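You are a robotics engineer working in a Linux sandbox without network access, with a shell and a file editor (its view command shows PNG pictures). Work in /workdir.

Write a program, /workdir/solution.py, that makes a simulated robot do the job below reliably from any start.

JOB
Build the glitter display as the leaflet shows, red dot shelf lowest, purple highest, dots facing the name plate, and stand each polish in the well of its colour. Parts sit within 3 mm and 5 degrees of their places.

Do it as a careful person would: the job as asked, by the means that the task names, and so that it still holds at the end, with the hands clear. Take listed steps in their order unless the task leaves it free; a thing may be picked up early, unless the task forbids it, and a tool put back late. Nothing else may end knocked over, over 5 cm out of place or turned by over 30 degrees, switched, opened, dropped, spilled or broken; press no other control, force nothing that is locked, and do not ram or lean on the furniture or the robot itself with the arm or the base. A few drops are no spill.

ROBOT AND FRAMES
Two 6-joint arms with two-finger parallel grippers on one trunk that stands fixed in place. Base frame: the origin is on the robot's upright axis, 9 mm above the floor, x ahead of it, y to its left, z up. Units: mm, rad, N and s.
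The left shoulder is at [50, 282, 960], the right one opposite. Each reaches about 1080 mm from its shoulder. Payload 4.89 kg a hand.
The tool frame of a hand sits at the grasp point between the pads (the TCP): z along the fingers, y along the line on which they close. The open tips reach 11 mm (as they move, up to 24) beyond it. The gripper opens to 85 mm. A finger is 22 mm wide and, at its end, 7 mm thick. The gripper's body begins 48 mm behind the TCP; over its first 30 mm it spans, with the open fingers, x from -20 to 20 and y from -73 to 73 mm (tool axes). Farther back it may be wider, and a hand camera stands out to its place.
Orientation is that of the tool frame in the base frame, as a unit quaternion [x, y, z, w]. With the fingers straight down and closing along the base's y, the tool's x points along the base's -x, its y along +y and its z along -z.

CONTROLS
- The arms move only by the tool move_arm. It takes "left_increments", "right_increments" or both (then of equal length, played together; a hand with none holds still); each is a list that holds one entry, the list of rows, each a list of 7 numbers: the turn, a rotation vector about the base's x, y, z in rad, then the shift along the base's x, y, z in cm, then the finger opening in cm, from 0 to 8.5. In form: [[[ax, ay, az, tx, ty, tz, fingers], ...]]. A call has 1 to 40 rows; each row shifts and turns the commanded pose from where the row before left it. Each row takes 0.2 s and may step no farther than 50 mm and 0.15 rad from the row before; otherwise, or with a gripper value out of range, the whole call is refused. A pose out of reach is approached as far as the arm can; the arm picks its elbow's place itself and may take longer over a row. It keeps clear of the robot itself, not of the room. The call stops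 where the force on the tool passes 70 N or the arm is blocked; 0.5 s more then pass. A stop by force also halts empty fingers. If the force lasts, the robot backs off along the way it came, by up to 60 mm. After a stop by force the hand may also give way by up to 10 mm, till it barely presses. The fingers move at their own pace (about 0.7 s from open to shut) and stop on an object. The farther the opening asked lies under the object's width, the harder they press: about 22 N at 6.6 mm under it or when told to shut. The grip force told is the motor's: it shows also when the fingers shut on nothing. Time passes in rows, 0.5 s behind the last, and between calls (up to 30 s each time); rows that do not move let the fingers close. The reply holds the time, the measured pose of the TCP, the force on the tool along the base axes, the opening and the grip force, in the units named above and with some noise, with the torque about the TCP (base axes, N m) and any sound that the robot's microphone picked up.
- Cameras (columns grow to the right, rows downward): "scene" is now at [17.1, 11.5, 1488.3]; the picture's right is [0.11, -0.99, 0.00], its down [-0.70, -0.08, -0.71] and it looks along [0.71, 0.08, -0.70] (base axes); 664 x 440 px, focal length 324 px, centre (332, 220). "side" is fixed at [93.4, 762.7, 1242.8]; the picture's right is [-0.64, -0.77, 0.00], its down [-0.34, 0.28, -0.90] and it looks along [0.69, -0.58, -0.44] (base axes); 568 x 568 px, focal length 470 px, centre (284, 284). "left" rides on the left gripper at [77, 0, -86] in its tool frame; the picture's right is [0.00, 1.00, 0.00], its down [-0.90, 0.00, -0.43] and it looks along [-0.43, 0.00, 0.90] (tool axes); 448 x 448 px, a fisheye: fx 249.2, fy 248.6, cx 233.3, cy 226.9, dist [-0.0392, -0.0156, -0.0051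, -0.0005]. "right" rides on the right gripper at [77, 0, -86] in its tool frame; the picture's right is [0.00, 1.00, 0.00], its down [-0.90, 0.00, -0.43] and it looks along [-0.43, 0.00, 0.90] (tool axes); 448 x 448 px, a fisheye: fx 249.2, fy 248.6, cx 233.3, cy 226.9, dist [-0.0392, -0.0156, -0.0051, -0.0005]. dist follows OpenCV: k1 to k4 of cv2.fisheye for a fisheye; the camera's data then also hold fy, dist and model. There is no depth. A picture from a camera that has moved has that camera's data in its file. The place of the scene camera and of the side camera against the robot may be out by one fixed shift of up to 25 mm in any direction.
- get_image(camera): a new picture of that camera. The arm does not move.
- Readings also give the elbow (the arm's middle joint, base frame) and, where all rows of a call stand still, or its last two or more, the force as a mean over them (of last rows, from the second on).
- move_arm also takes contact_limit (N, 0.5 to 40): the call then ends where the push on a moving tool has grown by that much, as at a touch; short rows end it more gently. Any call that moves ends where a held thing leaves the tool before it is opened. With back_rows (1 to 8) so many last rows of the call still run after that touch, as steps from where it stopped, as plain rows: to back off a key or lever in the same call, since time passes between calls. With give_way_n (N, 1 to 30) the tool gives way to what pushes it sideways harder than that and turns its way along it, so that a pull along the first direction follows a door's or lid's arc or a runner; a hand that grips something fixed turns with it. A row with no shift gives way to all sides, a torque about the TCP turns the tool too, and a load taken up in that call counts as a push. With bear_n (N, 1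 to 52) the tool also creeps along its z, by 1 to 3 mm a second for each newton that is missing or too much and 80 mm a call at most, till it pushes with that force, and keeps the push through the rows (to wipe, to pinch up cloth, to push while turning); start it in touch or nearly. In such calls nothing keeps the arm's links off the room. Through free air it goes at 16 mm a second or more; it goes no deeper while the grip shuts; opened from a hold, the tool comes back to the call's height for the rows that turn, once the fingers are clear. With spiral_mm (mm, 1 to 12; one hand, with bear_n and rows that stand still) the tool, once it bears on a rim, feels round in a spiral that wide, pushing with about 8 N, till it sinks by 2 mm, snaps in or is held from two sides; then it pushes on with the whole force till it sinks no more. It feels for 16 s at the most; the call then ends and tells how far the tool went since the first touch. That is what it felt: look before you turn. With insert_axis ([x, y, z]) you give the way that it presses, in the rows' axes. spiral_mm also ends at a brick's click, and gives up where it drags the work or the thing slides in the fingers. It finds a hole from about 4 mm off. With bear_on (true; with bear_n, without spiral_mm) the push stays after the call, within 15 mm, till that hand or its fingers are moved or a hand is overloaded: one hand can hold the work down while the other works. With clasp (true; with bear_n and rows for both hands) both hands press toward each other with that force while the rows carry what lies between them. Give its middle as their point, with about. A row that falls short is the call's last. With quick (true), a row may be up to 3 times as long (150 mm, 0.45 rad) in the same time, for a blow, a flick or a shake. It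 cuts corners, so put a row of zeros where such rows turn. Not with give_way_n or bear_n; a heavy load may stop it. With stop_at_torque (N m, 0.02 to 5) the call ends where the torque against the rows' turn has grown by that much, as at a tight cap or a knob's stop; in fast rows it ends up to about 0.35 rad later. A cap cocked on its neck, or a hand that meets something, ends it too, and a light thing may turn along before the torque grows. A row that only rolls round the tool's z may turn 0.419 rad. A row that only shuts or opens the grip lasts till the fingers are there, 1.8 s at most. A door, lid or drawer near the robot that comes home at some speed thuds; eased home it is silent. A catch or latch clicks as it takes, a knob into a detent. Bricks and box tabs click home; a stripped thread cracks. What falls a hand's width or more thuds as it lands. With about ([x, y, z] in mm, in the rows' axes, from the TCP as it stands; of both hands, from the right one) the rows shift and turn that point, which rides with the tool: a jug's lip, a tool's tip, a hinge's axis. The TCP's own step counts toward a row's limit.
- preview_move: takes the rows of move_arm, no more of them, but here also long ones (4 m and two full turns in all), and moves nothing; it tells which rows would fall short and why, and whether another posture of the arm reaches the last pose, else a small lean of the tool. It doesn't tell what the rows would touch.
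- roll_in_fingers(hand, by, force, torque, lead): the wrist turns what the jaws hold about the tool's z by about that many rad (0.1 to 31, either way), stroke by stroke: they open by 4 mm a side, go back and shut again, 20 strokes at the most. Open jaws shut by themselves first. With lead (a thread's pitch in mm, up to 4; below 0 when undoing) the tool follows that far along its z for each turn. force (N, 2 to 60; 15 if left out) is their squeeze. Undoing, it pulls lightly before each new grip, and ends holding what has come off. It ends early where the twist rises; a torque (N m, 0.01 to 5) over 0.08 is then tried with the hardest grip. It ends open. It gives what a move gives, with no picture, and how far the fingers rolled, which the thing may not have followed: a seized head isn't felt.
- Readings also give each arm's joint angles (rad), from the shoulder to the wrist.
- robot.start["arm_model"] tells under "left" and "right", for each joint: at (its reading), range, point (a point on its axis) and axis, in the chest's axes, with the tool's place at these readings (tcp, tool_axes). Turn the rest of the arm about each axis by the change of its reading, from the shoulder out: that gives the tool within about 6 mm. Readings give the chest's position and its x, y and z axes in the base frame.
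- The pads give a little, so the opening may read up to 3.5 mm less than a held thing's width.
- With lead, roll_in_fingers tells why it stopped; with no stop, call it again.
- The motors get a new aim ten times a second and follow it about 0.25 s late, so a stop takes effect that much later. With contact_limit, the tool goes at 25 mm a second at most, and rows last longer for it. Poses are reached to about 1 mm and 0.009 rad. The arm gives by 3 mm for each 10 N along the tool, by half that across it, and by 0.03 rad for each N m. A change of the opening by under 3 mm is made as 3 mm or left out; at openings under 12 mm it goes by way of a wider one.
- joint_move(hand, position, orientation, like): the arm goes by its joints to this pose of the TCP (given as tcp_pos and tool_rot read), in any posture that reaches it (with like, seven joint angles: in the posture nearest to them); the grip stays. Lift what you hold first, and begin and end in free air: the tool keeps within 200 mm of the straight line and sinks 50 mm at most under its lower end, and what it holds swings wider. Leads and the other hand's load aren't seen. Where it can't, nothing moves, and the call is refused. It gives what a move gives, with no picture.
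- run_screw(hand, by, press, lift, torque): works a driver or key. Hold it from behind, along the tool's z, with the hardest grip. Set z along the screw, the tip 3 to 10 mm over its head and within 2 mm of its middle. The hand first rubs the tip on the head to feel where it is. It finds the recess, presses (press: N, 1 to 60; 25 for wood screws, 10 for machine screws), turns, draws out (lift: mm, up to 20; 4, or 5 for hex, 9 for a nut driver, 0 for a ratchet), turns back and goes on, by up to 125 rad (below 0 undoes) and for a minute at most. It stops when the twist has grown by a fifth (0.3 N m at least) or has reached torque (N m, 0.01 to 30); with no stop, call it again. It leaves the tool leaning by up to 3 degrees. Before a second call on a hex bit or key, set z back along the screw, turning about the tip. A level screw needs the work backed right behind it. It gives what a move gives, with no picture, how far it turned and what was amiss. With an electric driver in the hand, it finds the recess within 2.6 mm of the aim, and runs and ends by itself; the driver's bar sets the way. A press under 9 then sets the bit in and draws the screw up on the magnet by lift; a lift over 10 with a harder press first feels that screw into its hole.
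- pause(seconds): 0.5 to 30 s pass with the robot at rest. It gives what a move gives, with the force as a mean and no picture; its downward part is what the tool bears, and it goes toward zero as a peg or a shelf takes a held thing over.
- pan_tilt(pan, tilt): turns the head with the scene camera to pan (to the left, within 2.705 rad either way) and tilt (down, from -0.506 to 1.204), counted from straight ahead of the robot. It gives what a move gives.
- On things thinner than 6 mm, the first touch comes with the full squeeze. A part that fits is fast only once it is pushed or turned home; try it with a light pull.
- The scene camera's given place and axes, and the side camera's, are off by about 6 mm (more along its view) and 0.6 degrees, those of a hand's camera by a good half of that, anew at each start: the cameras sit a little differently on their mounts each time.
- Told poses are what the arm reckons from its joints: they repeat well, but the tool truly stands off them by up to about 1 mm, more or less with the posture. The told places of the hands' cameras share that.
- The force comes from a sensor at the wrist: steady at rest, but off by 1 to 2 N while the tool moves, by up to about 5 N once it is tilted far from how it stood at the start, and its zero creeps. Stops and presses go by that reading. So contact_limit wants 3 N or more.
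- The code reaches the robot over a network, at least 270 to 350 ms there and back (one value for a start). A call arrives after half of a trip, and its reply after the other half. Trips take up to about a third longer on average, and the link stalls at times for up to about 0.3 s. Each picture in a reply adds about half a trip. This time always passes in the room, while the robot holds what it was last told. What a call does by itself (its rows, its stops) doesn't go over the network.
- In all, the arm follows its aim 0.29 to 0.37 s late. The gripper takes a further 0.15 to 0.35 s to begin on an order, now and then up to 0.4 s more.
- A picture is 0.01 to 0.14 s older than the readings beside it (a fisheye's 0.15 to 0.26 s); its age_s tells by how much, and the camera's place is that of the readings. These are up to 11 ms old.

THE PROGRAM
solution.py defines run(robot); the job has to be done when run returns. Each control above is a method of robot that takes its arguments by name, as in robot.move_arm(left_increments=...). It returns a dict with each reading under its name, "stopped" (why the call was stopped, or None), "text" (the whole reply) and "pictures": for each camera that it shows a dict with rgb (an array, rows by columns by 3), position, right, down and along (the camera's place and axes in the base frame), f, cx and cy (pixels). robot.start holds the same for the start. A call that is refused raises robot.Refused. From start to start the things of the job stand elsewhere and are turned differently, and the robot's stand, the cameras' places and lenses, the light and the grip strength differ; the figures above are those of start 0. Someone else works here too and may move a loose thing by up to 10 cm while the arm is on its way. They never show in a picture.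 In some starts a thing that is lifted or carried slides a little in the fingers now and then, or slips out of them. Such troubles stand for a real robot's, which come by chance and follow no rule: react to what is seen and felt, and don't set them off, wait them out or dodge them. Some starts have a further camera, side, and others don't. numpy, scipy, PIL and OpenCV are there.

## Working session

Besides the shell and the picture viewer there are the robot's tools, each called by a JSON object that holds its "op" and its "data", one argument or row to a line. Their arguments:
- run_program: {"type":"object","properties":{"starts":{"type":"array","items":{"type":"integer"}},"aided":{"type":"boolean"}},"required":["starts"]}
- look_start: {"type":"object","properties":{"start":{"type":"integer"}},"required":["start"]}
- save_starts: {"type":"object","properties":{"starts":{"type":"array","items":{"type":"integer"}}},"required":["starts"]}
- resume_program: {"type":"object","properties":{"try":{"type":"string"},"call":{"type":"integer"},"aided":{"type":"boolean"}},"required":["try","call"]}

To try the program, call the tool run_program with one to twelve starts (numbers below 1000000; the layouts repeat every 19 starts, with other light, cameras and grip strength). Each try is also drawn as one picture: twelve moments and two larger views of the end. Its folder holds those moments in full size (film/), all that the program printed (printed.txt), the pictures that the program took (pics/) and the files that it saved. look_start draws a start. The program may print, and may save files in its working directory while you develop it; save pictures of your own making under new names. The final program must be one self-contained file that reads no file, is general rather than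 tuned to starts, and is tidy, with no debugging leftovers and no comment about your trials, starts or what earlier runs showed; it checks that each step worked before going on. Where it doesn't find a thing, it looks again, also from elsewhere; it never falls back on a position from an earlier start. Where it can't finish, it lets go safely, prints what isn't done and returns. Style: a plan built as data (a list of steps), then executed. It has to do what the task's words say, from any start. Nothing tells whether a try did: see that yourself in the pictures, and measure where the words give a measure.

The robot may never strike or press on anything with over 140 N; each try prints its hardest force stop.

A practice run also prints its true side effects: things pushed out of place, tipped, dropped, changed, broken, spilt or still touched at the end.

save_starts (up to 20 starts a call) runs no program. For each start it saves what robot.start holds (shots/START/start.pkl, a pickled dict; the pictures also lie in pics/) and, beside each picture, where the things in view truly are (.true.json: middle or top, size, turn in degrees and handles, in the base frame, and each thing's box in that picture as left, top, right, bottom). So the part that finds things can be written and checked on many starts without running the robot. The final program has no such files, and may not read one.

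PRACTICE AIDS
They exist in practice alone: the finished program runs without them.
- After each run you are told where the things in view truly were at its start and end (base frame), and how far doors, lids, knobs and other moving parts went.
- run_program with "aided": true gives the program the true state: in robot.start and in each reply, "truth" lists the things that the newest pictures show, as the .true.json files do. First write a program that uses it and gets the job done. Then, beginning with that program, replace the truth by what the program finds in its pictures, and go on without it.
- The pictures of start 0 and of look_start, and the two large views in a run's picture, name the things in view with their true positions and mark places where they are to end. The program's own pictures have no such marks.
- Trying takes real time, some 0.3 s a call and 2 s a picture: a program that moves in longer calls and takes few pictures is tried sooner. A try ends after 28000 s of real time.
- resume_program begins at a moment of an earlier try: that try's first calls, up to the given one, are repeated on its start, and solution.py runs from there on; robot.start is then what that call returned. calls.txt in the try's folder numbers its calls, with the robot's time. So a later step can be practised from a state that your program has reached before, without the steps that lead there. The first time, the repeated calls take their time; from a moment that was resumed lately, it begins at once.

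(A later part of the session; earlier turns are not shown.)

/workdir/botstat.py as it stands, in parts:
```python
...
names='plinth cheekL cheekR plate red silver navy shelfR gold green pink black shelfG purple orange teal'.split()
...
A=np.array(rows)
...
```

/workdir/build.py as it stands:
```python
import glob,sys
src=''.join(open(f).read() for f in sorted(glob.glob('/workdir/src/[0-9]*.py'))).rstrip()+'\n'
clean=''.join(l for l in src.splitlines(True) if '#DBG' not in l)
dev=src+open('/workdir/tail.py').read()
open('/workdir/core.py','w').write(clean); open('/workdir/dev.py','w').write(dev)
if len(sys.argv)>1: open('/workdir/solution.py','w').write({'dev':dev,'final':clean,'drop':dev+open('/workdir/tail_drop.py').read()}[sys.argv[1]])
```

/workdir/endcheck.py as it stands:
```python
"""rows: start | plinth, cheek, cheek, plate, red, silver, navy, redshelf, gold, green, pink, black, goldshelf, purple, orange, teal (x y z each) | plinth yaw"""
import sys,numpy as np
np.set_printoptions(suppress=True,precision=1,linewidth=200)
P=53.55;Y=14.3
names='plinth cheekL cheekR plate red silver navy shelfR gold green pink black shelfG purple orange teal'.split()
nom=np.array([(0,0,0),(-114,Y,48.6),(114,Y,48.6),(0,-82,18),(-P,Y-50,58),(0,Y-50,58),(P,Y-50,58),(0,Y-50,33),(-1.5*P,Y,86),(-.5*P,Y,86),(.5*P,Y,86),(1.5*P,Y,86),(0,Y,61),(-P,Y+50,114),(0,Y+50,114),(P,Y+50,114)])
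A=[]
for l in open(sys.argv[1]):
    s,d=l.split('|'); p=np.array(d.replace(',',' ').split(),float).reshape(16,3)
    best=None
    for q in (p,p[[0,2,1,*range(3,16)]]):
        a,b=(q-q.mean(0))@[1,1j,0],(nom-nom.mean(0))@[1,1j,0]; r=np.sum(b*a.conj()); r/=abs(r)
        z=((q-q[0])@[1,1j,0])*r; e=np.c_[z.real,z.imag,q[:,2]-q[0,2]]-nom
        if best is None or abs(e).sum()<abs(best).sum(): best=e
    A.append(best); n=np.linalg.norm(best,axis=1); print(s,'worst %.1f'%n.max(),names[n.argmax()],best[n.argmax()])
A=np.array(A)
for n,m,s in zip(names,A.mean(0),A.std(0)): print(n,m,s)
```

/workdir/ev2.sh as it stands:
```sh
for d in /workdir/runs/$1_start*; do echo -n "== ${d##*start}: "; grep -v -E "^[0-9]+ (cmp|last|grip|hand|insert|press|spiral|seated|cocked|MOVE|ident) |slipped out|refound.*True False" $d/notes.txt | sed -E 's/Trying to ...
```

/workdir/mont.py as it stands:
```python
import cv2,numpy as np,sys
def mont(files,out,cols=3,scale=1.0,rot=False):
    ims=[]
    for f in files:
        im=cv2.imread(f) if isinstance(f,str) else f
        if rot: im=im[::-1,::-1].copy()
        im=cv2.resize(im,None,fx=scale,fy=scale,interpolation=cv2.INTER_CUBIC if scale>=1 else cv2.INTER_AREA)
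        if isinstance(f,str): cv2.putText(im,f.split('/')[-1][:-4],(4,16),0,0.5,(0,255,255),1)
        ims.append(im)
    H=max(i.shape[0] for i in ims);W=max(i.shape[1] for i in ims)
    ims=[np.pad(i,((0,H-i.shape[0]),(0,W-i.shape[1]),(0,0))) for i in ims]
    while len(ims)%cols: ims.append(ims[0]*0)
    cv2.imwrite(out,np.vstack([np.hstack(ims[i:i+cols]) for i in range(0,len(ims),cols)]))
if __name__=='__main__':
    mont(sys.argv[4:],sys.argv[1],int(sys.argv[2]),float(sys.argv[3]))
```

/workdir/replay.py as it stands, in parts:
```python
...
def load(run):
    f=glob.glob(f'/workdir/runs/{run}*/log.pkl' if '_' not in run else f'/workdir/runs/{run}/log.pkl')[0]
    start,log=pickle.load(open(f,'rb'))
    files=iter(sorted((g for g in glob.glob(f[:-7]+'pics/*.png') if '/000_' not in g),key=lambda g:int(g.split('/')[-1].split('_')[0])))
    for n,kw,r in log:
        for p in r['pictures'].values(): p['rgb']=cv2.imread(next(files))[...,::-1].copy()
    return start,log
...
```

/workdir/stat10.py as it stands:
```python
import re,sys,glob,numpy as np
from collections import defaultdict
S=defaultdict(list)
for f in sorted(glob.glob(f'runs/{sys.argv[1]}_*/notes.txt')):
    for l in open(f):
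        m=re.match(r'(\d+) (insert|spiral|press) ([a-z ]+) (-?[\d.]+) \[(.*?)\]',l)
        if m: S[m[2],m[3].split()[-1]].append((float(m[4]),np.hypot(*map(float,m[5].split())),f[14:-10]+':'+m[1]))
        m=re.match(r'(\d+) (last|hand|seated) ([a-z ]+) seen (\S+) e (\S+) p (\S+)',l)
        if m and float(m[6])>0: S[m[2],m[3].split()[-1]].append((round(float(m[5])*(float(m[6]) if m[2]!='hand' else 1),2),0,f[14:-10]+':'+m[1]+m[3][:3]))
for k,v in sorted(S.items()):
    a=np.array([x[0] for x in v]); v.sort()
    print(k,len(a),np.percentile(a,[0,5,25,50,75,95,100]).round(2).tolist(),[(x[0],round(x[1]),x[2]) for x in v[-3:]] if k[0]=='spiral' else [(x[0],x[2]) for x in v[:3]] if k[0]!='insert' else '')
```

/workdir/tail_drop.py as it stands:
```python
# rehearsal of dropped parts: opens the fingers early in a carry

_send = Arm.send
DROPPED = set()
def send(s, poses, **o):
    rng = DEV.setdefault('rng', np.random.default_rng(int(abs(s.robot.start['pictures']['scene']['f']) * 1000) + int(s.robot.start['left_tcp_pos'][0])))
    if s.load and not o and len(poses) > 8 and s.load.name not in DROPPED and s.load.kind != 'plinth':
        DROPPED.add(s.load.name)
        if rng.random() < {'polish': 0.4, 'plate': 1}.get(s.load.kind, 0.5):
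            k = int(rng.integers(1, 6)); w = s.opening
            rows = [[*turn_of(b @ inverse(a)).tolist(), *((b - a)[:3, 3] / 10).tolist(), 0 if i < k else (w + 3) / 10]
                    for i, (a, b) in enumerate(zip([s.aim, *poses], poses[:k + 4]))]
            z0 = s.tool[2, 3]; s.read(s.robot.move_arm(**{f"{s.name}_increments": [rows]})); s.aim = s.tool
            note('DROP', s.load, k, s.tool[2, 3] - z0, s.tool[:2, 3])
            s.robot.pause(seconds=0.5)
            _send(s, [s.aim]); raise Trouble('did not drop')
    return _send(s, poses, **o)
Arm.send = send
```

```bash
cd /workdir; bash ev2.sh 015 1200; python3 stat10.py 015; for f in runs/015_*/notes.txt; do grep -B1 -A1 " press " $f | grep -E "insert|press|spiral" | sed -E 's/ F\[.*//; s/(left|right) cheek/ch/; s/[a-z]+ dot shelf/sh/' | tr '\n' '|' | sed "s#^#${f:14:2} #; s/$/\n/" ; done
sed -i 's/Y=14.3/Y=15/' endcheck.py
cat > end015.txt <<'E'
67|888 4 746 774 -7 795 1002 -16 795 891 86 764 943 36 804 890 38 804 837 41 804 890 38 779 967 -14 832 914 -13 832 861 -11 832 807 -9 832 888 -11 807 939 -64 860 884 -62 860 832 -59 860
68|934 143 757 827 185 805 1049 131 805 915 64 775 874 122 814 928 109 814 979 97 814 926 109 790 861 176 842 913 164 842 965 153 842 1017 138 842 938 158 818 897 218 870 950 207 870 1003 194 870
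69|858 -23 749 973 -16 797 746 0 797 852 -105 767 802 -52 806 857 -58 806 909 -61 806 857 -58 782 780 -4 834 833 -6 834 886 -10 834 940 -14 834 860 -9 810 809 46 862 863 42 862 917 39 862
70|868 -105 754 890 -218 802 876 10 802 786 -109 772 830 -53 811 835 -106 811 838 -161 811 834 -107 787 879 -24 839 882 -77 839 885 -130 839 889 -183 839 883 -104 815 931 -48 867 934 -101 867 938 -154 867
71|798 63 754 828 -47 803 798 179 803 717 52 772 758 112 812 765 59 812 772 5 812 764 59 787 803 145 840 811 92 840 818 39 840 825 -15 840 813 66 815 855 125 868 864 72 868 870 19 868
72|871 168 746 984 191 795 769 117 795 845 245 764 911 218 804 861 200 804 809 183 804 861 201 779 954 179 832 901 161 832 851 144 832 800 126 832 877 153 807 944 122 860 893 105 860 842 88 860
73|895 1 755 786 37 803 991 -63 803 932 74 773 959 8 812 911 32 812 862 54 812 911 32 788 960 -48 840 913 -25 840 865 -1 840 817 23 840 889 -13 816 915 -81 868 866 -58 868 819 -35 868
74|855 73 742 744 45 790 970 72 790 845 154 760 903 113 800 850 106 800 798 99 800 851 107 775 938 66 828 884 62 828 830 56 828 778 48 828 857 58 803 916 15 856 864 8 856 809 2 856
75|878 184 744 763 187 793 988 152 793 891 265 762 936 209 802 883 218 802 830 226 802 884 219 777 955 157 830 903 165 830 848 173 830 797 183 830 876 170 805 921 111 858 868 120 858 814 128 858
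E
python3 endcheck.py end015.txt; python3 botstat.py 015
```

```text
== 67: 34 LOST right cheek|left cheek: something has been moved|The display is built.|

== 68: The display is built.|

== 69: The display is built.|

== 70: purple-shelf: it does not sit in the fingers as it should|The display is built.|

== 71: 97 SLID gold-shelf 7.5|purple-shelf: it would not go into its seat|The display is built.|

== 72: gold-shelf: the fingers met something on their way down|gold-shelf: the gold-shelf is not where it was|The display is built.|

== 73: The display is built.|

== 74: The display is built.|

== 75: The display is built.|

('hand', 'cheek') 39 [0.59, 0.64, 0.8, 0.88, 0.92, 0.97, 0.99] [(0.59, '70:59rig'), (0.62, '71:59rig'), (0.64, '72:61rig')]
('hand', 'plate') 9 [0.79, 0.79, 0.86, 0.9, 0.96, 0.97, 0.98] [(0.79, '69:362nam'), (0.79, '72:329nam'), (0.86, '71:358nam')]
('hand', 'shelf') 63 [0.63, 0.66, 0.75, 0.82, 0.85, 0.91, 0.95] [(0.63, '67:127pur'), (0.65, '70:157pur'), (0.65, '71:169pur')]
('insert', 'cheek') 18 [-0.2, -0.12, 0.0, 5.45, 6.05, 6.56, 6.9] 
('insert', 'plate') 9 [-0.1, 0.06, 5.9, 6.0, 6.6, 7.42, 7.7] 
('insert', 'polish') 90 [-0.9, -0.8, -0.6, -0.5, -0.4, -0.2, 0.0] 
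('insert', 'shelf') 29 [-0.3, -0.16, -0.1, 0.0, 0.2, 6.86, 8.4] 
('last', 'cheek') 25 [0.6, 0.68, 0.88, 0.94, 0.98, 0.99, 0.99] [(0.6, '67:34lef'), (0.66, '73:34lef'), (0.76, '75:47lef')]
('last', 'plate') 9 [0.79, 0.81, 0.85, 0.94, 0.95, 1.0, 1.0] [(0.79, '70:339nam'), (0.83, '67:316nam'), (0.85, '68:354nam')]
('last', 'plinth') 153 [0.54, 0.58, 0.66, 0.73, 0.81, 0.92, 0.97] [(0.54, '69:373pli'), (0.55, '67:257pli'), (0.55, '69:354pli')]
('last', 'polish') 104 [0.19, 0.34, 0.52, 0.66, 0.77, 0.89, 0.93] [(0.19, '73:299sil'), (0.21, '68:215pur'), (0.27, '73:282nav')]
('last', 'shelf') 38 [0.52, 0.79, 0.87, 0.9, 0.93, 0.94, 0.96] [(0.52, '70:130pur'), (0.61, '70:151pur'), (0.82, '70:92gol')]
('press', 'cheek') 11 [-0.9, -0.75, -0.45, -0.4, -0.15, 0.0, 0.1] [(-0.9, '67:55'), (-0.6, '70:61'), (-0.5, '70:42')]
('press', 'plate') 7 [-0.8, -0.65, -0.3, 0.0, 0.15, 0.41, 0.5] [(-0.8, '67:324'), (-0.3, '75:398'), (-0.3, '72:333')]
('press', 'shelf') 4 [-0.4, -0.34, -0.1, 2.1, 4.3, 4.54, 4.6] [(-0.4, '69:98'), (0.0, '71:99'), (4.2, '71:123')]
('seated', 'cheek') 18 [0.76, 0.76, 0.81, 0.86, 0.87, 0.89, 0.91] [(0.76, '71:68rig'), (0.76, '73:48lef'), (0.78, '75:84rig')]
('seated', 'plate') 18 [0.65, 0.72, 0.82, 0.89, 0.91, 0.96, 0.96] [(0.65, '72:340nam'), (0.73, '67:331nam'), (0.77, '70:355nam')]
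('seated', 'polish') 180 [0.27, 0.36, 0.48, 0.59, 0.67, 0.79, 0.87] [(0.27, '71:333sil'), (0.32, '71:248bla'), (0.32, '74:283sil')]
('seated', 'shelf') 27 [0.73, 0.75, 0.78, 0.81, 0.84, 0.86, 0.89] [(0.73, '74:106gol'), (0.75, '71:106gol'), (0.76, '73:120gol')]
('spiral', 'shelf') 2 [2.0, 2.04, 2.22, 2.45, 2.68, 2.86, 2.9] [(2.0, 3, '71:124'), (2.9, 3, '71:119')]
67 54 insert ch 6.1 [-0.1 -0.2]|55 press ch -0.9 [-0.3 0.1] 1.1|323 insert name plate 6.6 [-0.2 0.1]|324 press name plate -0.8 [-0.8 0.4] 1.7|
68 42 insert ch 5.6 [0.2 -0.1]|43 press ch -0.3 [0.1 -0.0] 0.7|
69 41 insert ch 6.9 [0.1 -0.7]|42 press ch -0.1 [-0.3 -0.4] 0.2|78 insert ch 5.9 [-0.0 0.1]|79 press ch -0.2 [-0.2 0.3] 0.2|97 insert sh 8.3 [0.7 0.0]|98 press sh -0.4 [0.3 -0.3] 0.3|365 insert name plate 7.0 [0.1 0.8]|366 press name plate 0.2 [-1.4 -0.0] 0.1|
70 41 insert ch 5.4 [-0.5 0.0]|42 press ch -0.5 [-0.2 -0.2] 1.1|60 insert ch 6.4 [-0.4 -0.3]|61 press ch -0.6 [-1.1 -0.1] 0.3|347 insert name plate 5.9 [-0.1 -0.4]|348 press name plate -0.0 [-0.4 -0.2] 0.4|
71 41 insert ch 5.1 [-0.1 -0.2]|42 press ch 0.1 [1.6 0.6] 0.3|60 insert ch 6.3 [0.2 0.1]|61 press ch -0.4 [-0.9 -0.0] 0.6|98 insert sh 0.0 [0.7 -0.1]|99 press sh 0.0 [0.4 -0.2] 0.1|117 insert sh 4.7 [0.3 0.5]|118 press sh 4.6 [0.3 0.4] 0.2|119 spiral sh 2.9 [-0.3 -3.1]|122 insert sh 8.4 [1.0 0.2]|123 press sh 4.2 [0.4 0.0] 0.6|124 spiral sh 2.0 [1.2 -2.5]|
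72 62 insert ch 5.6 [-0.3 0.9]|63 press ch -0.4 [-0.3 1.1] 0.5|332 insert name plate 6.0 [-0.4 0.2]|333 press name plate -0.3 [-0.9 0.2] 0.8|
73 377 insert name plate 7.7 [0.5 -0.4]|378 press name plate 0.5 [-1.6 1.2] 2.4|
74 41 insert ch 6.5 [0.4 0.1]|42 press ch -0.4 [-0.0 0.6] 0.4|60 insert ch 5.5 [0.2 -0.2]|61 press ch -0.1 [0.7 0.2] 1.8|314 insert name plate 5.9 [-0.5 0.0]|315 press name plate 0.1 [-0.8 -0.3] 1.0|
75 397 insert name plate 6.1 [0.1 -0.2]|398 press name plate -0.3 [-0.4 -0.2] 0.7|
67 worst 1.7 orange [1.3 1.1 0. ]
68 worst 2.4 pink [ 1.  2. -1.]
69 worst 2.4 red [-0.3  2.1 -1. ]
70 worst 2.5 silver [-1.  2. -1.]
71 worst 2.0 red [-0.4  1.9  0. ]
72 worst 2.3 gold [-1.8  1.5  0. ]
73 worst 2.2 navy [-0.6  1.9 -1. ]
74 worst 2.3 gold [-1.2  2.   0. ]
75 worst 1.4 black [-0.5 -1.3  0. ]
plinth [0. 0. 0.] [0. 0. 0.]
cheekL [-0.2  0.1 -0.2] [0.5 0.4 0.5]
cheekR [-0.2  0.1 -0.2] [0.5 0.4 0.5]
plate [-0.3  0.2  0. ] [0.5 0.3 0. ]
red [-0.2  1.  -0.4] [0.5 0.6 0.5]
silver [ 0.1  1.  -0.4] [1.1 0.7 0.5]
navy [ 0.1  1.2 -0.4] [0.6 0.7 0.5]
shelfR [-0.2  0.4  0. ] [0.7 0.5 0. ]
gold [ 0.1  0.4 -0.4] [1.  1.  0.5]
green [-0.   0.6 -0.4] [0.7 0.7 0.5]
pink [ 0.   0.6 -0.4] [0.6 0.9 0.5]
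black [ 0.   0.4 -0.4] [0.8 1.  0.5]
shelfG [-0.3  0.1  0. ] [0.6 0.6 0. ]
purple [-0.2  0.4 -0.4] [0.3 0.8 0.5]
orange [ 0.1  0.9 -0.4] [0.6 0.6 0.5]
teal [ 0.2  0.7 -0.4] [0.8 0.6 0.5]
end-seat (tool) mean (-0.35+0.23j) sd 0.81 0.78 slope/30deg 0.13
end-pads (tool) mean (-0.47-0.05j) sd 0.78 0.81 slope/30deg 0.17
aim-seat (tool) mean (0.32+0.25j) sd 0.54 0.56 slope/30deg -0.15
miss (tool) mean (-0.19+0.04j) sd 0.36 0.37 slope/30deg 0.11
end-seat (plinth) mean (0.23+0.57j) sd 0.67 0.78 slope/30deg -0.01
end-seat (base) mean (0.23-0.27j) sd 0.83 0.79 slope/30deg -0.47
[0.98 1.51 1.81 1.98 2.37]
69 red [ 0. +0.j  -1.6-1.8j -1.6-2.j  -0.1+0.5j  0.2-0.2j -0.8+2.2j]
74 navy [-30.4+0.j   -1.1+2.j   -1.8+1.7j   0.7+0.4j  -0.1-0.1j   0. +2.3j]
74 gold [-24.1+0.j   -2.1+0.5j  -1.8+0.3j   0.8+0.2j  -1.1-0.j   -1.1+1.8j]
67 orange [-12. +0.j    2. +0.3j   0.6+0.3j   0.9-0.2j   0.6+0.2j   1.9+0.8j]
70 silver [-0.2+0.j  -2. -0.2j -1.5+0.5j -0.6-0.5j  0.1-0.3j -0.8+1.8j]
68 silver [-18.4+0.j   -1.5+1.3j  -1.7+0.6j   0.7+0.3j  -0.5+0.4j   2. +0.1j]
74 silver [ 0.2+0.j  -0.8+1.7j -1. +2.j   0.4-0.1j -0.1-0.2j  1.1+1.5j]
70 teal [-42.1+0.j   -1.8-0.3j  -1.1-0.6j  -0.5-0.2j  -0.3+0.5j  -0.3+1.8j]
red (0.04+0.86j); silver (0.33+0.86j); navy (0.29+1.04j); gold (0.28+0.23j); green (0.18+0.41j); pink (0.21+0.48j); black (0.23+0.25j); purple (0.02+0.28j); orange (0.27+0.72j); teal (0.4+0.58j); 
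```

```bash
cd /workdir && cat >> botstat.py <<'E'
print()
k=A[:,5]/A[:,1]
for j,t in ((2,'end-pads (plinth)'),(3,'aim-seat (plinth)'),(4,'miss (plinth)')):
    v=A[:,j]*k; print(t,v.mean().round(2),v.real.std().round(2),v.imag.std().round(2),[(names[int(i)],complex(v[A[:,7]==i].mean().round(1))) for i in sorted(set(A[:,7].real))])
E
python3 botstat.py 014 | tail -3; python3 botstat.py 015 | tail -3; grep -B8 -A12 "does not sit" runs/015_start70/notes.txt | cut -c1-140;  grep -B16 -A14 "would not go" runs/015_start71/notes.txt | cut -c1-140
```

```text
end-pads (plinth) (-0.39+0.54j) 0.67 0.74 [('red', (-0.6+0.6j)), ('silver', (-0.1+1.3j)), ('navy', (-0.1+0.6j)), ('gold', (-0.6+0.6j)), ('green', (-0.3+0.3j)), ('pink', (-0.5+0.5j)), ('black', (-0.3+0.3j)), ('purple', (-0.3+0.4j)), ('orange', (-0.7+0.2j)), ('teal', (-0.4+0.7j))]
aim-seat (plinth) (0.41-0.57j) 0.81 0.55 [('red', (0.7-0.3j)), ('silver', (0.4-0.4j)), ('navy', (0.5-0.4j)), ('gold', (0.5-0.5j)), ('green', (0.4-0.6j)), ('pink', (0.4-0.8j)), ('black', (0.4-0.7j)), ('purple', -0.6j), ('orange', (0.5-0.7j)), ('teal', (0.4-0.7j))]
miss (plinth) (0.01+0.1j) 0.36 0.34 [('red', (-0.2+0.2j)), ('silver', (-0+0j)), ('navy', 0.2j), ('gold', (0.1+0.1j)), ('green', (-0.1+0.2j)), ('pink', (0.2+0.2j)), ('black', (0.2-0j)), ('purple', (0.1+0.1j)), ('orange', (-0.2+0.1j)), ('teal', (-0-0.1j))]
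end-pads (plinth) (0.01+0.44j) 0.76 0.85 [('red', (-0.2+1j)), ('silver', (0.3+0.7j)), ('navy', (0.2+0.8j)), ('gold', 0.1j), ('green', 0.2j), ('pink', (0.2+0.5j)), ('black', 0.1j), ('purple', (-0.3+0.1j)), ('orange', (-0.2+0.5j)), ('teal', (-0.1+0.4j))]
aim-seat (plinth) (0.28+0.06j) 0.58 0.6 [('red', (0.4-0j)), ('silver', (0.1+0.1j)), ('navy', (0.1+0.2j)), ('gold', (0.4+0j)), ('green', (0.1+0.1j)), ('pink', (0.2-0.2j)), ('black', (0.3-0j)), ('purple', (0.3+0.3j)), ('orange', (0.4+0.1j)), ('teal', (0.4+0j))]
miss (plinth) (-0.06+0.07j) 0.37 0.4 [('red', (-0.1-0.1j)), ('silver', (-0.1+0.1j)), ('navy', (-0+0j)), ('gold', (-0.2+0.1j)), ('green', (-0+0.1j)), ('pink', (-0.1+0.2j)), ('black', (-0.1+0.1j)), ('purple', (-0-0.1j)), ('orange', 0.1j), ('teal', 0.1j)]
115 hand purple dot shelf seen 0.78 e 0.83 p 0.52 d[0.2 -0.2 0.6][0.1 -0.4 0.0]
124 cmp purple dot shelf seen 1.00 e 0.94 p 1.00 d[-0.4 -0.4 0.0][0.0 0.0 -0.3]
124 last purple dot shelf seen 0.95 e 0.96 p 1.00 d[0.0 0.3 -0.7][0.0 -0.0 -0.1]
124 MOVE purple dot shelf right lean 30 roll -2.6>1.6 at [0.0 -0.0 17.5] cost 5.8 final True goal [932.8 -100.8 835.6]
130 cmp purple dot shelf seen 0.94 e 0.85 p 0.83 d[-0.6 0.5 0.0][0.0 0.0 0.0]
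130 last purple dot shelf seen 0.88 e 0.77 p 0.67 d[0.1 -0.1 -0.8][-0.0 0.0 0.0]
133 grip purple dot shelf 48.0
134 hand purple dot shelf seen 0.69 e 0.68 p 0.12 d[-0.3 0.1 0.8][0.0 -0.1 -0.3]
Trying to seat the purple dot shelf: it does not sit in the fingers as it should
146 ident purple dot shelf seen 1.00 e 0.92 p 1.00 d[0.0 0.0 0.0][0.0 0.0 179.4]
146 refound purple dot shelf True False
146 MOVE purple dot shelf right lean 24 roll 0.5>-1.6 at [15.0 0.0 17.0] cost 5.9 final True goal [932.8 -100.8 835.6]
151 cmp purple dot shelf seen 1.00 e 0.90 p 0.90 d[-0.3 0.6 0.0][0.0 0.0 0.1]
151 last purple dot shelf seen 1.00 e 0.89 p 0.69 d[0.3 -0.0 -1.4][0.0 -0.0 0.0]
154 grip purple dot shelf 48.0
155 hand purple dot shelf seen 0.94 e 0.72 p 0.23 d[-0.2 -0.1 1.5][-0.0 0.0 -0.1]
157 hand purple dot shelf seen 0.94 e 0.65 p 0.72 d[0.0 0.3 0.5][0.1 0.0 -0.2]
157 cmp plinth seen 0.46 e 0.76 p 0.82 d[0.2 0.0 -0.0][-0.0 0.0 0.0]
158 insert purple dot shelf -0.0 [-0.3 -0.5] F[[0.0, -0.1, 1.0]]
165 cmp plinth seen 1.00 e 0.84 p 0.96 d[0.2 -0.2 0.0][-0.0 0.0 0.1]
165 last plinth seen 1.00 e 0.91 p 1.00 d[-0.1 -0.2 -1.1][-0.0 0.0 -0.1]
106 cocked gold dot shelf 0.58
106 MOVE purple dot shelf left lean 0 roll 0.4>1.2 at [-15.0 0.0 13.5] cost 2.2 final True goal [863.2 71.5 834.7]
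110 cmp purple dot shelf seen 1.00 e 0.91 p 1.00 d[0.5 0.0 0.0][0.0 0.0 0.1]
110 last purple dot shelf seen 1.00 e 0.87 p 1.00 d[-0.0 -0.1 -0.2][-0.0 0.0 0.0]
113 grip purple dot shelf 47.9
114 hand purple dot shelf seen 0.77 e 0.80 p 0.49 d[-0.2 -0.1 -0.4][-0.1 -0.4 -0.1]
116 hand purple dot shelf seen 0.77 e 0.73 p 0.83 d[-0.1 0.0 0.3][-0.0 0.0 0.0]
116 cmp plinth seen 0.37 e 0.76 p 0.95 d[0.4 -0.3 0.0][0.0 0.0 -0.0]
117 insert purple dot shelf 4.7 [0.3 0.5] F[[-1.2, 0.5, 0.5]]
118 press purple dot shelf 4.6 [0.3 0.4] 0.2 F[[-2.1, 0.8, 7.1]]
119 spiral purple dot shelf 2.9 [-0.3 -3.1] F[[-2.6, 2.2, 7.5]]
121 hand purple dot shelf seen 0.79 e 0.75 p 0.75 d[1.4 -0.0 3.0][-0.0 -0.3 -0.4]
121 cmp plinth seen 0.38 e 0.77 p 0.90 d[-1.5 0.7 -0.0][-0.0 -0.0 0.3]
122 insert purple dot shelf 8.4 [1.0 0.2] F[[0.1, 0.2, 0.9]]
123 press purple dot shelf 4.2 [0.4 0.0] 0.6 F[[0.3, -0.9, 1.0]]
124 spiral purple dot shelf 2.0 [1.2 -2.5] F[[-7.4, 2.3, 9.0]]
Trying to seat the purple dot shelf: it would not go into its seat
138 ident purple dot shelf seen 1.00 e 0.89 p 1.00 d[0.0 0.0 0.0][0.0 0.0 -10.5]
138 refound purple dot shelf True False
138 MOVE purple dot shelf left lean 0 roll -2.7>-1.9 at [-15.0 0.0 13.5] cost 2.7 final True goal [862.2 72.1 834.7]
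142 cmp purple dot shelf seen 1.00 e 0.90 p 0.97 d[1.7 0.4 0.0][0.0 0.0 -0.0]
142 last purple dot shelf seen 1.00 e 0.90 p 1.00 d[0.0 -0.0 0.2][0.0 0.0 0.0]
145 grip purple dot shelf 47.9
146 hand purple dot shelf seen 0.73 e 0.79 p 0.40 d[0.4 0.0 -0.6][-0.0 -0.4 -0.1]
Trying to seat the purple dot shelf: it slipped out of the fingers
159 ident purple dot shelf seen 1.00 e 0.90 p 1.00 d[0.0 0.0 0.0][0.0 0.0 -10.0]
159 refound purple dot shelf True False
159 MOVE purple dot shelf left lean 6 roll 0.4>1.2 at [15.0 0.0 14.6] cost 2.7 final True goal [862.2 72.1 834.7]
163 cmp purple dot shelf seen 1.00 e 0.85 p 1.00 d[0.3 0.3 0.0][0.0 0.0 -0.0]
163 last purple dot shelf seen 1.00 e 0.84 p 1.00 d[-0.0 -0.0 -0.8][0.0 0.0 -0.0]
166 grip purple dot shelf 47.9
```

```bash
cd /workdir && python3 - <<'E'
import pickle
st,log=pickle.load(open('runs/015_start71/log.pkl','rb'))
for i in (115,117,118,119,120,122,123,124,125,170):
    r=log[i-1][2]; print(i,r['t'],r['left_tcp_pos'],r['left_tool_rot'],r['left_ft_force'],r['left_wrist_torque'],r['left_opening'],r['left_grip_force'],(r['stopped'] or '')[:90])
E
grep -E "^(16[6-9]|17[0-9]) " runs/015_start71/notes.txt | cut -c1-120; cat pick.py; python3 pick.py 3 1 015_start71:116,121,169
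```

```text
115 310.7 [857.8, 84.9, 904.0] [0.657, 0.754, 0.0, 0.0] [-0.9, -0.2, -1.0] [0.04, -0.13, 0.01] 47.9 29.0 
117 315.2 [862.1, 86.0, 863.6] [0.657, 0.754, -0.002, 0.003] [-1.2, 0.5, 0.5] [0.05, -0.16, 0.02] 47.9 28.8 stopped in row 12 (left hand): the force on the tool changed by as much as was asked; the 
118 320.6 [862.1, 85.9, 863.5] [0.657, 0.754, -0.001, 0.001] [-2.1, 0.8, 7.1] [0.01, -0.08, 0.02] 47.9 28.7 
119 337.7 [861.5, 82.4, 861.8] [0.666, 0.746, 0.002, -0.001] [-2.6, 2.2, 7.5] [0.01, -0.09, 0.06] 48.5 29.1 
120 339.8 [857.2, 83.7, 899.6] [0.659, 0.752, -0.004, -0.002] [-0.4, -0.5, -1.7] [0.08, -0.06, -0.01] 47.9 29.0 
122 344.0 [861.2, 86.7, 867.3] [0.655, 0.755, -0.002, 0.004] [0.1, 0.2, 0.9] [-0.06, -0.02, 0.0] 47.9 28.5 stopped in row 10 (left hand): the force on the tool changed by as much as was asked; the 
123 349.3 [860.6, 86.5, 863.1] [0.656, 0.755, 0.004, -0.002] [0.3, -0.9, 1.0] [0.17, -0.01, -0.04] 47.9 29.3 
124 366.9 [861.4, 84.0, 860.9] [0.66, 0.751, -0.006, 0.005] [-7.4, 2.3, 9.0] [-0.09, 0.08, 0.49] 47.9 29.3 
125 369.0 [857.2, 85.8, 899.7] [0.66, 0.751, 0.003, -0.001] [0.0, -0.1, -1.3] [0.03, -0.01, 0.0] 47.9 28.5 
170 477.1 [864.0, 58.0, 859.1] [0.656, 0.752, -0.038, 0.041] [0.1, -0.1, -0.6] [-0.04, -0.05, 0.01] 47.9 28.4 stopped in row 12 (left hand): the force on the tool changed by as much as was asked; the 
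166 grip purple dot shelf 47.9
167 hand purple dot shelf seen 0.74 e 0.85 p 0.94 d[-0.6 -0.1 -0.4][-0.1 -0.2 0.0]
169 hand purple dot shelf seen 0.73 e 0.65 p 0.17 d[0.4 0.1 -0.2][-0.0 -0.1 -0.0]
169 cmp plinth seen 0.41 e 0.76 p 0.93 d[-0.3 0.1 0.0][-0.0 0.0 -0.3]
170 insert purple dot shelf -0.3 [0.1 0.3] F[[0.1, -0.1, -0.6]]
177 cmp plinth seen 0.95 e 0.82 p 0.98 d[-0.1 0.3 0.0][0.0 0.0 0.0]
177 last plinth seen 0.92 e 0.81 p 1.00 d[0.1 0.1 -0.8][0.0 0.0 0.0]
177 seated purple dot shelf seen 0.92 e 0.79 p 0.97 d[-0.2 -0.1 -0.1][0.0 -0.0 -0.0]
177 cocked purple dot shelf 0.55
177 MOVE teal polish right lean 18 roll 0.1>-0.0 at [0.0 -0.0 63.0] cost 0.3 final True goal [868.9 19.1 841.2]
import sys,glob,cv2
from mont import mont
ims=[]
for a in sys.argv[3:]:
    run,ns=a.split(':'); d=f'/workdir/runs/{run}/'
    idx=[int(l.split()[0]) for l in open(d+'calls.txt') if 'get_image' in l]; fs=sorted((f for f in glob.glob(d+'pics/*.png') if '/000_' not in f),key=lambda g:int(g.split('/')[-1].split('_')[0]))
    idx=idx[len(idx)-len(fs):]
    for n in map(int,ns.split(',')):
        j=min(range(len(idx)),key=lambda j:abs(idx[j]-n)); im=((cv2.imread(fs[j])[::-1,::-1]/255.)**.7*255).astype('uint8').copy(); cv2.putText(im,f'{run[4:]}:{idx[j]}',(4,20),0,.7,(0,255,255),2); ims.append(im)
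mont(ims,'/workdir/pics/a.png',int(sys.argv[1]),float(sys.argv[2]))
```

View /workdir/pics/a.png

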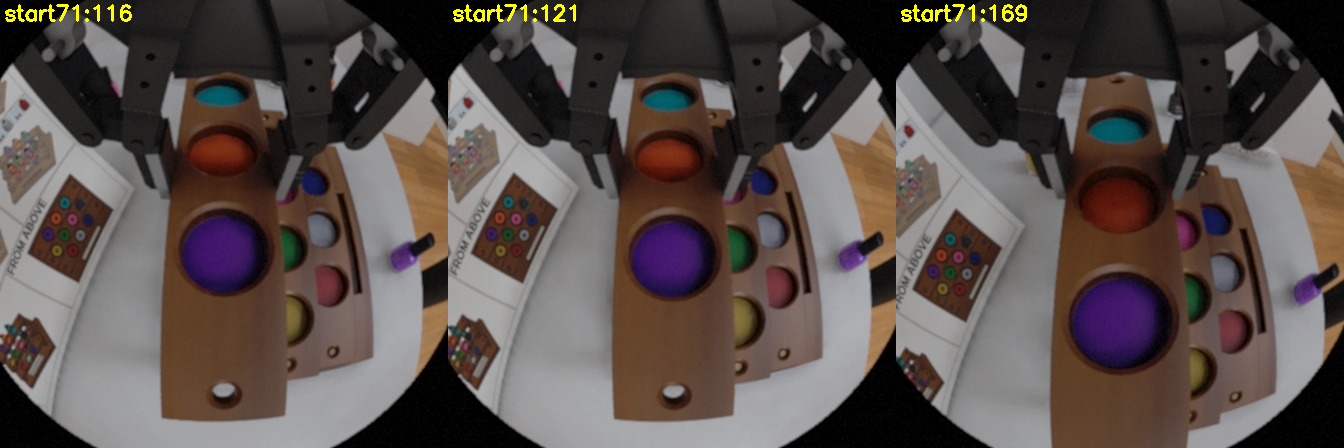

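```bash
cd /workdir && python3 build.py final && grep -n -E "DBG|note\(|open\(|pickle|truth|import " solution.py; grep -c . solution.py; md5sum solution.py; cp solution.py final_v1.py
```

```text
7:from contextlib import suppress
8:from dataclasses import dataclass, field, replace
9:from itertools import islice, product
11:import cv2
12:import numpy as np
13:from scipy.spatial import Delaunay
14:from scipy.spatial.transform import Rotation
1356
3a0f11cd88f1d08376632ffcbb7e02d5  solution.py
```

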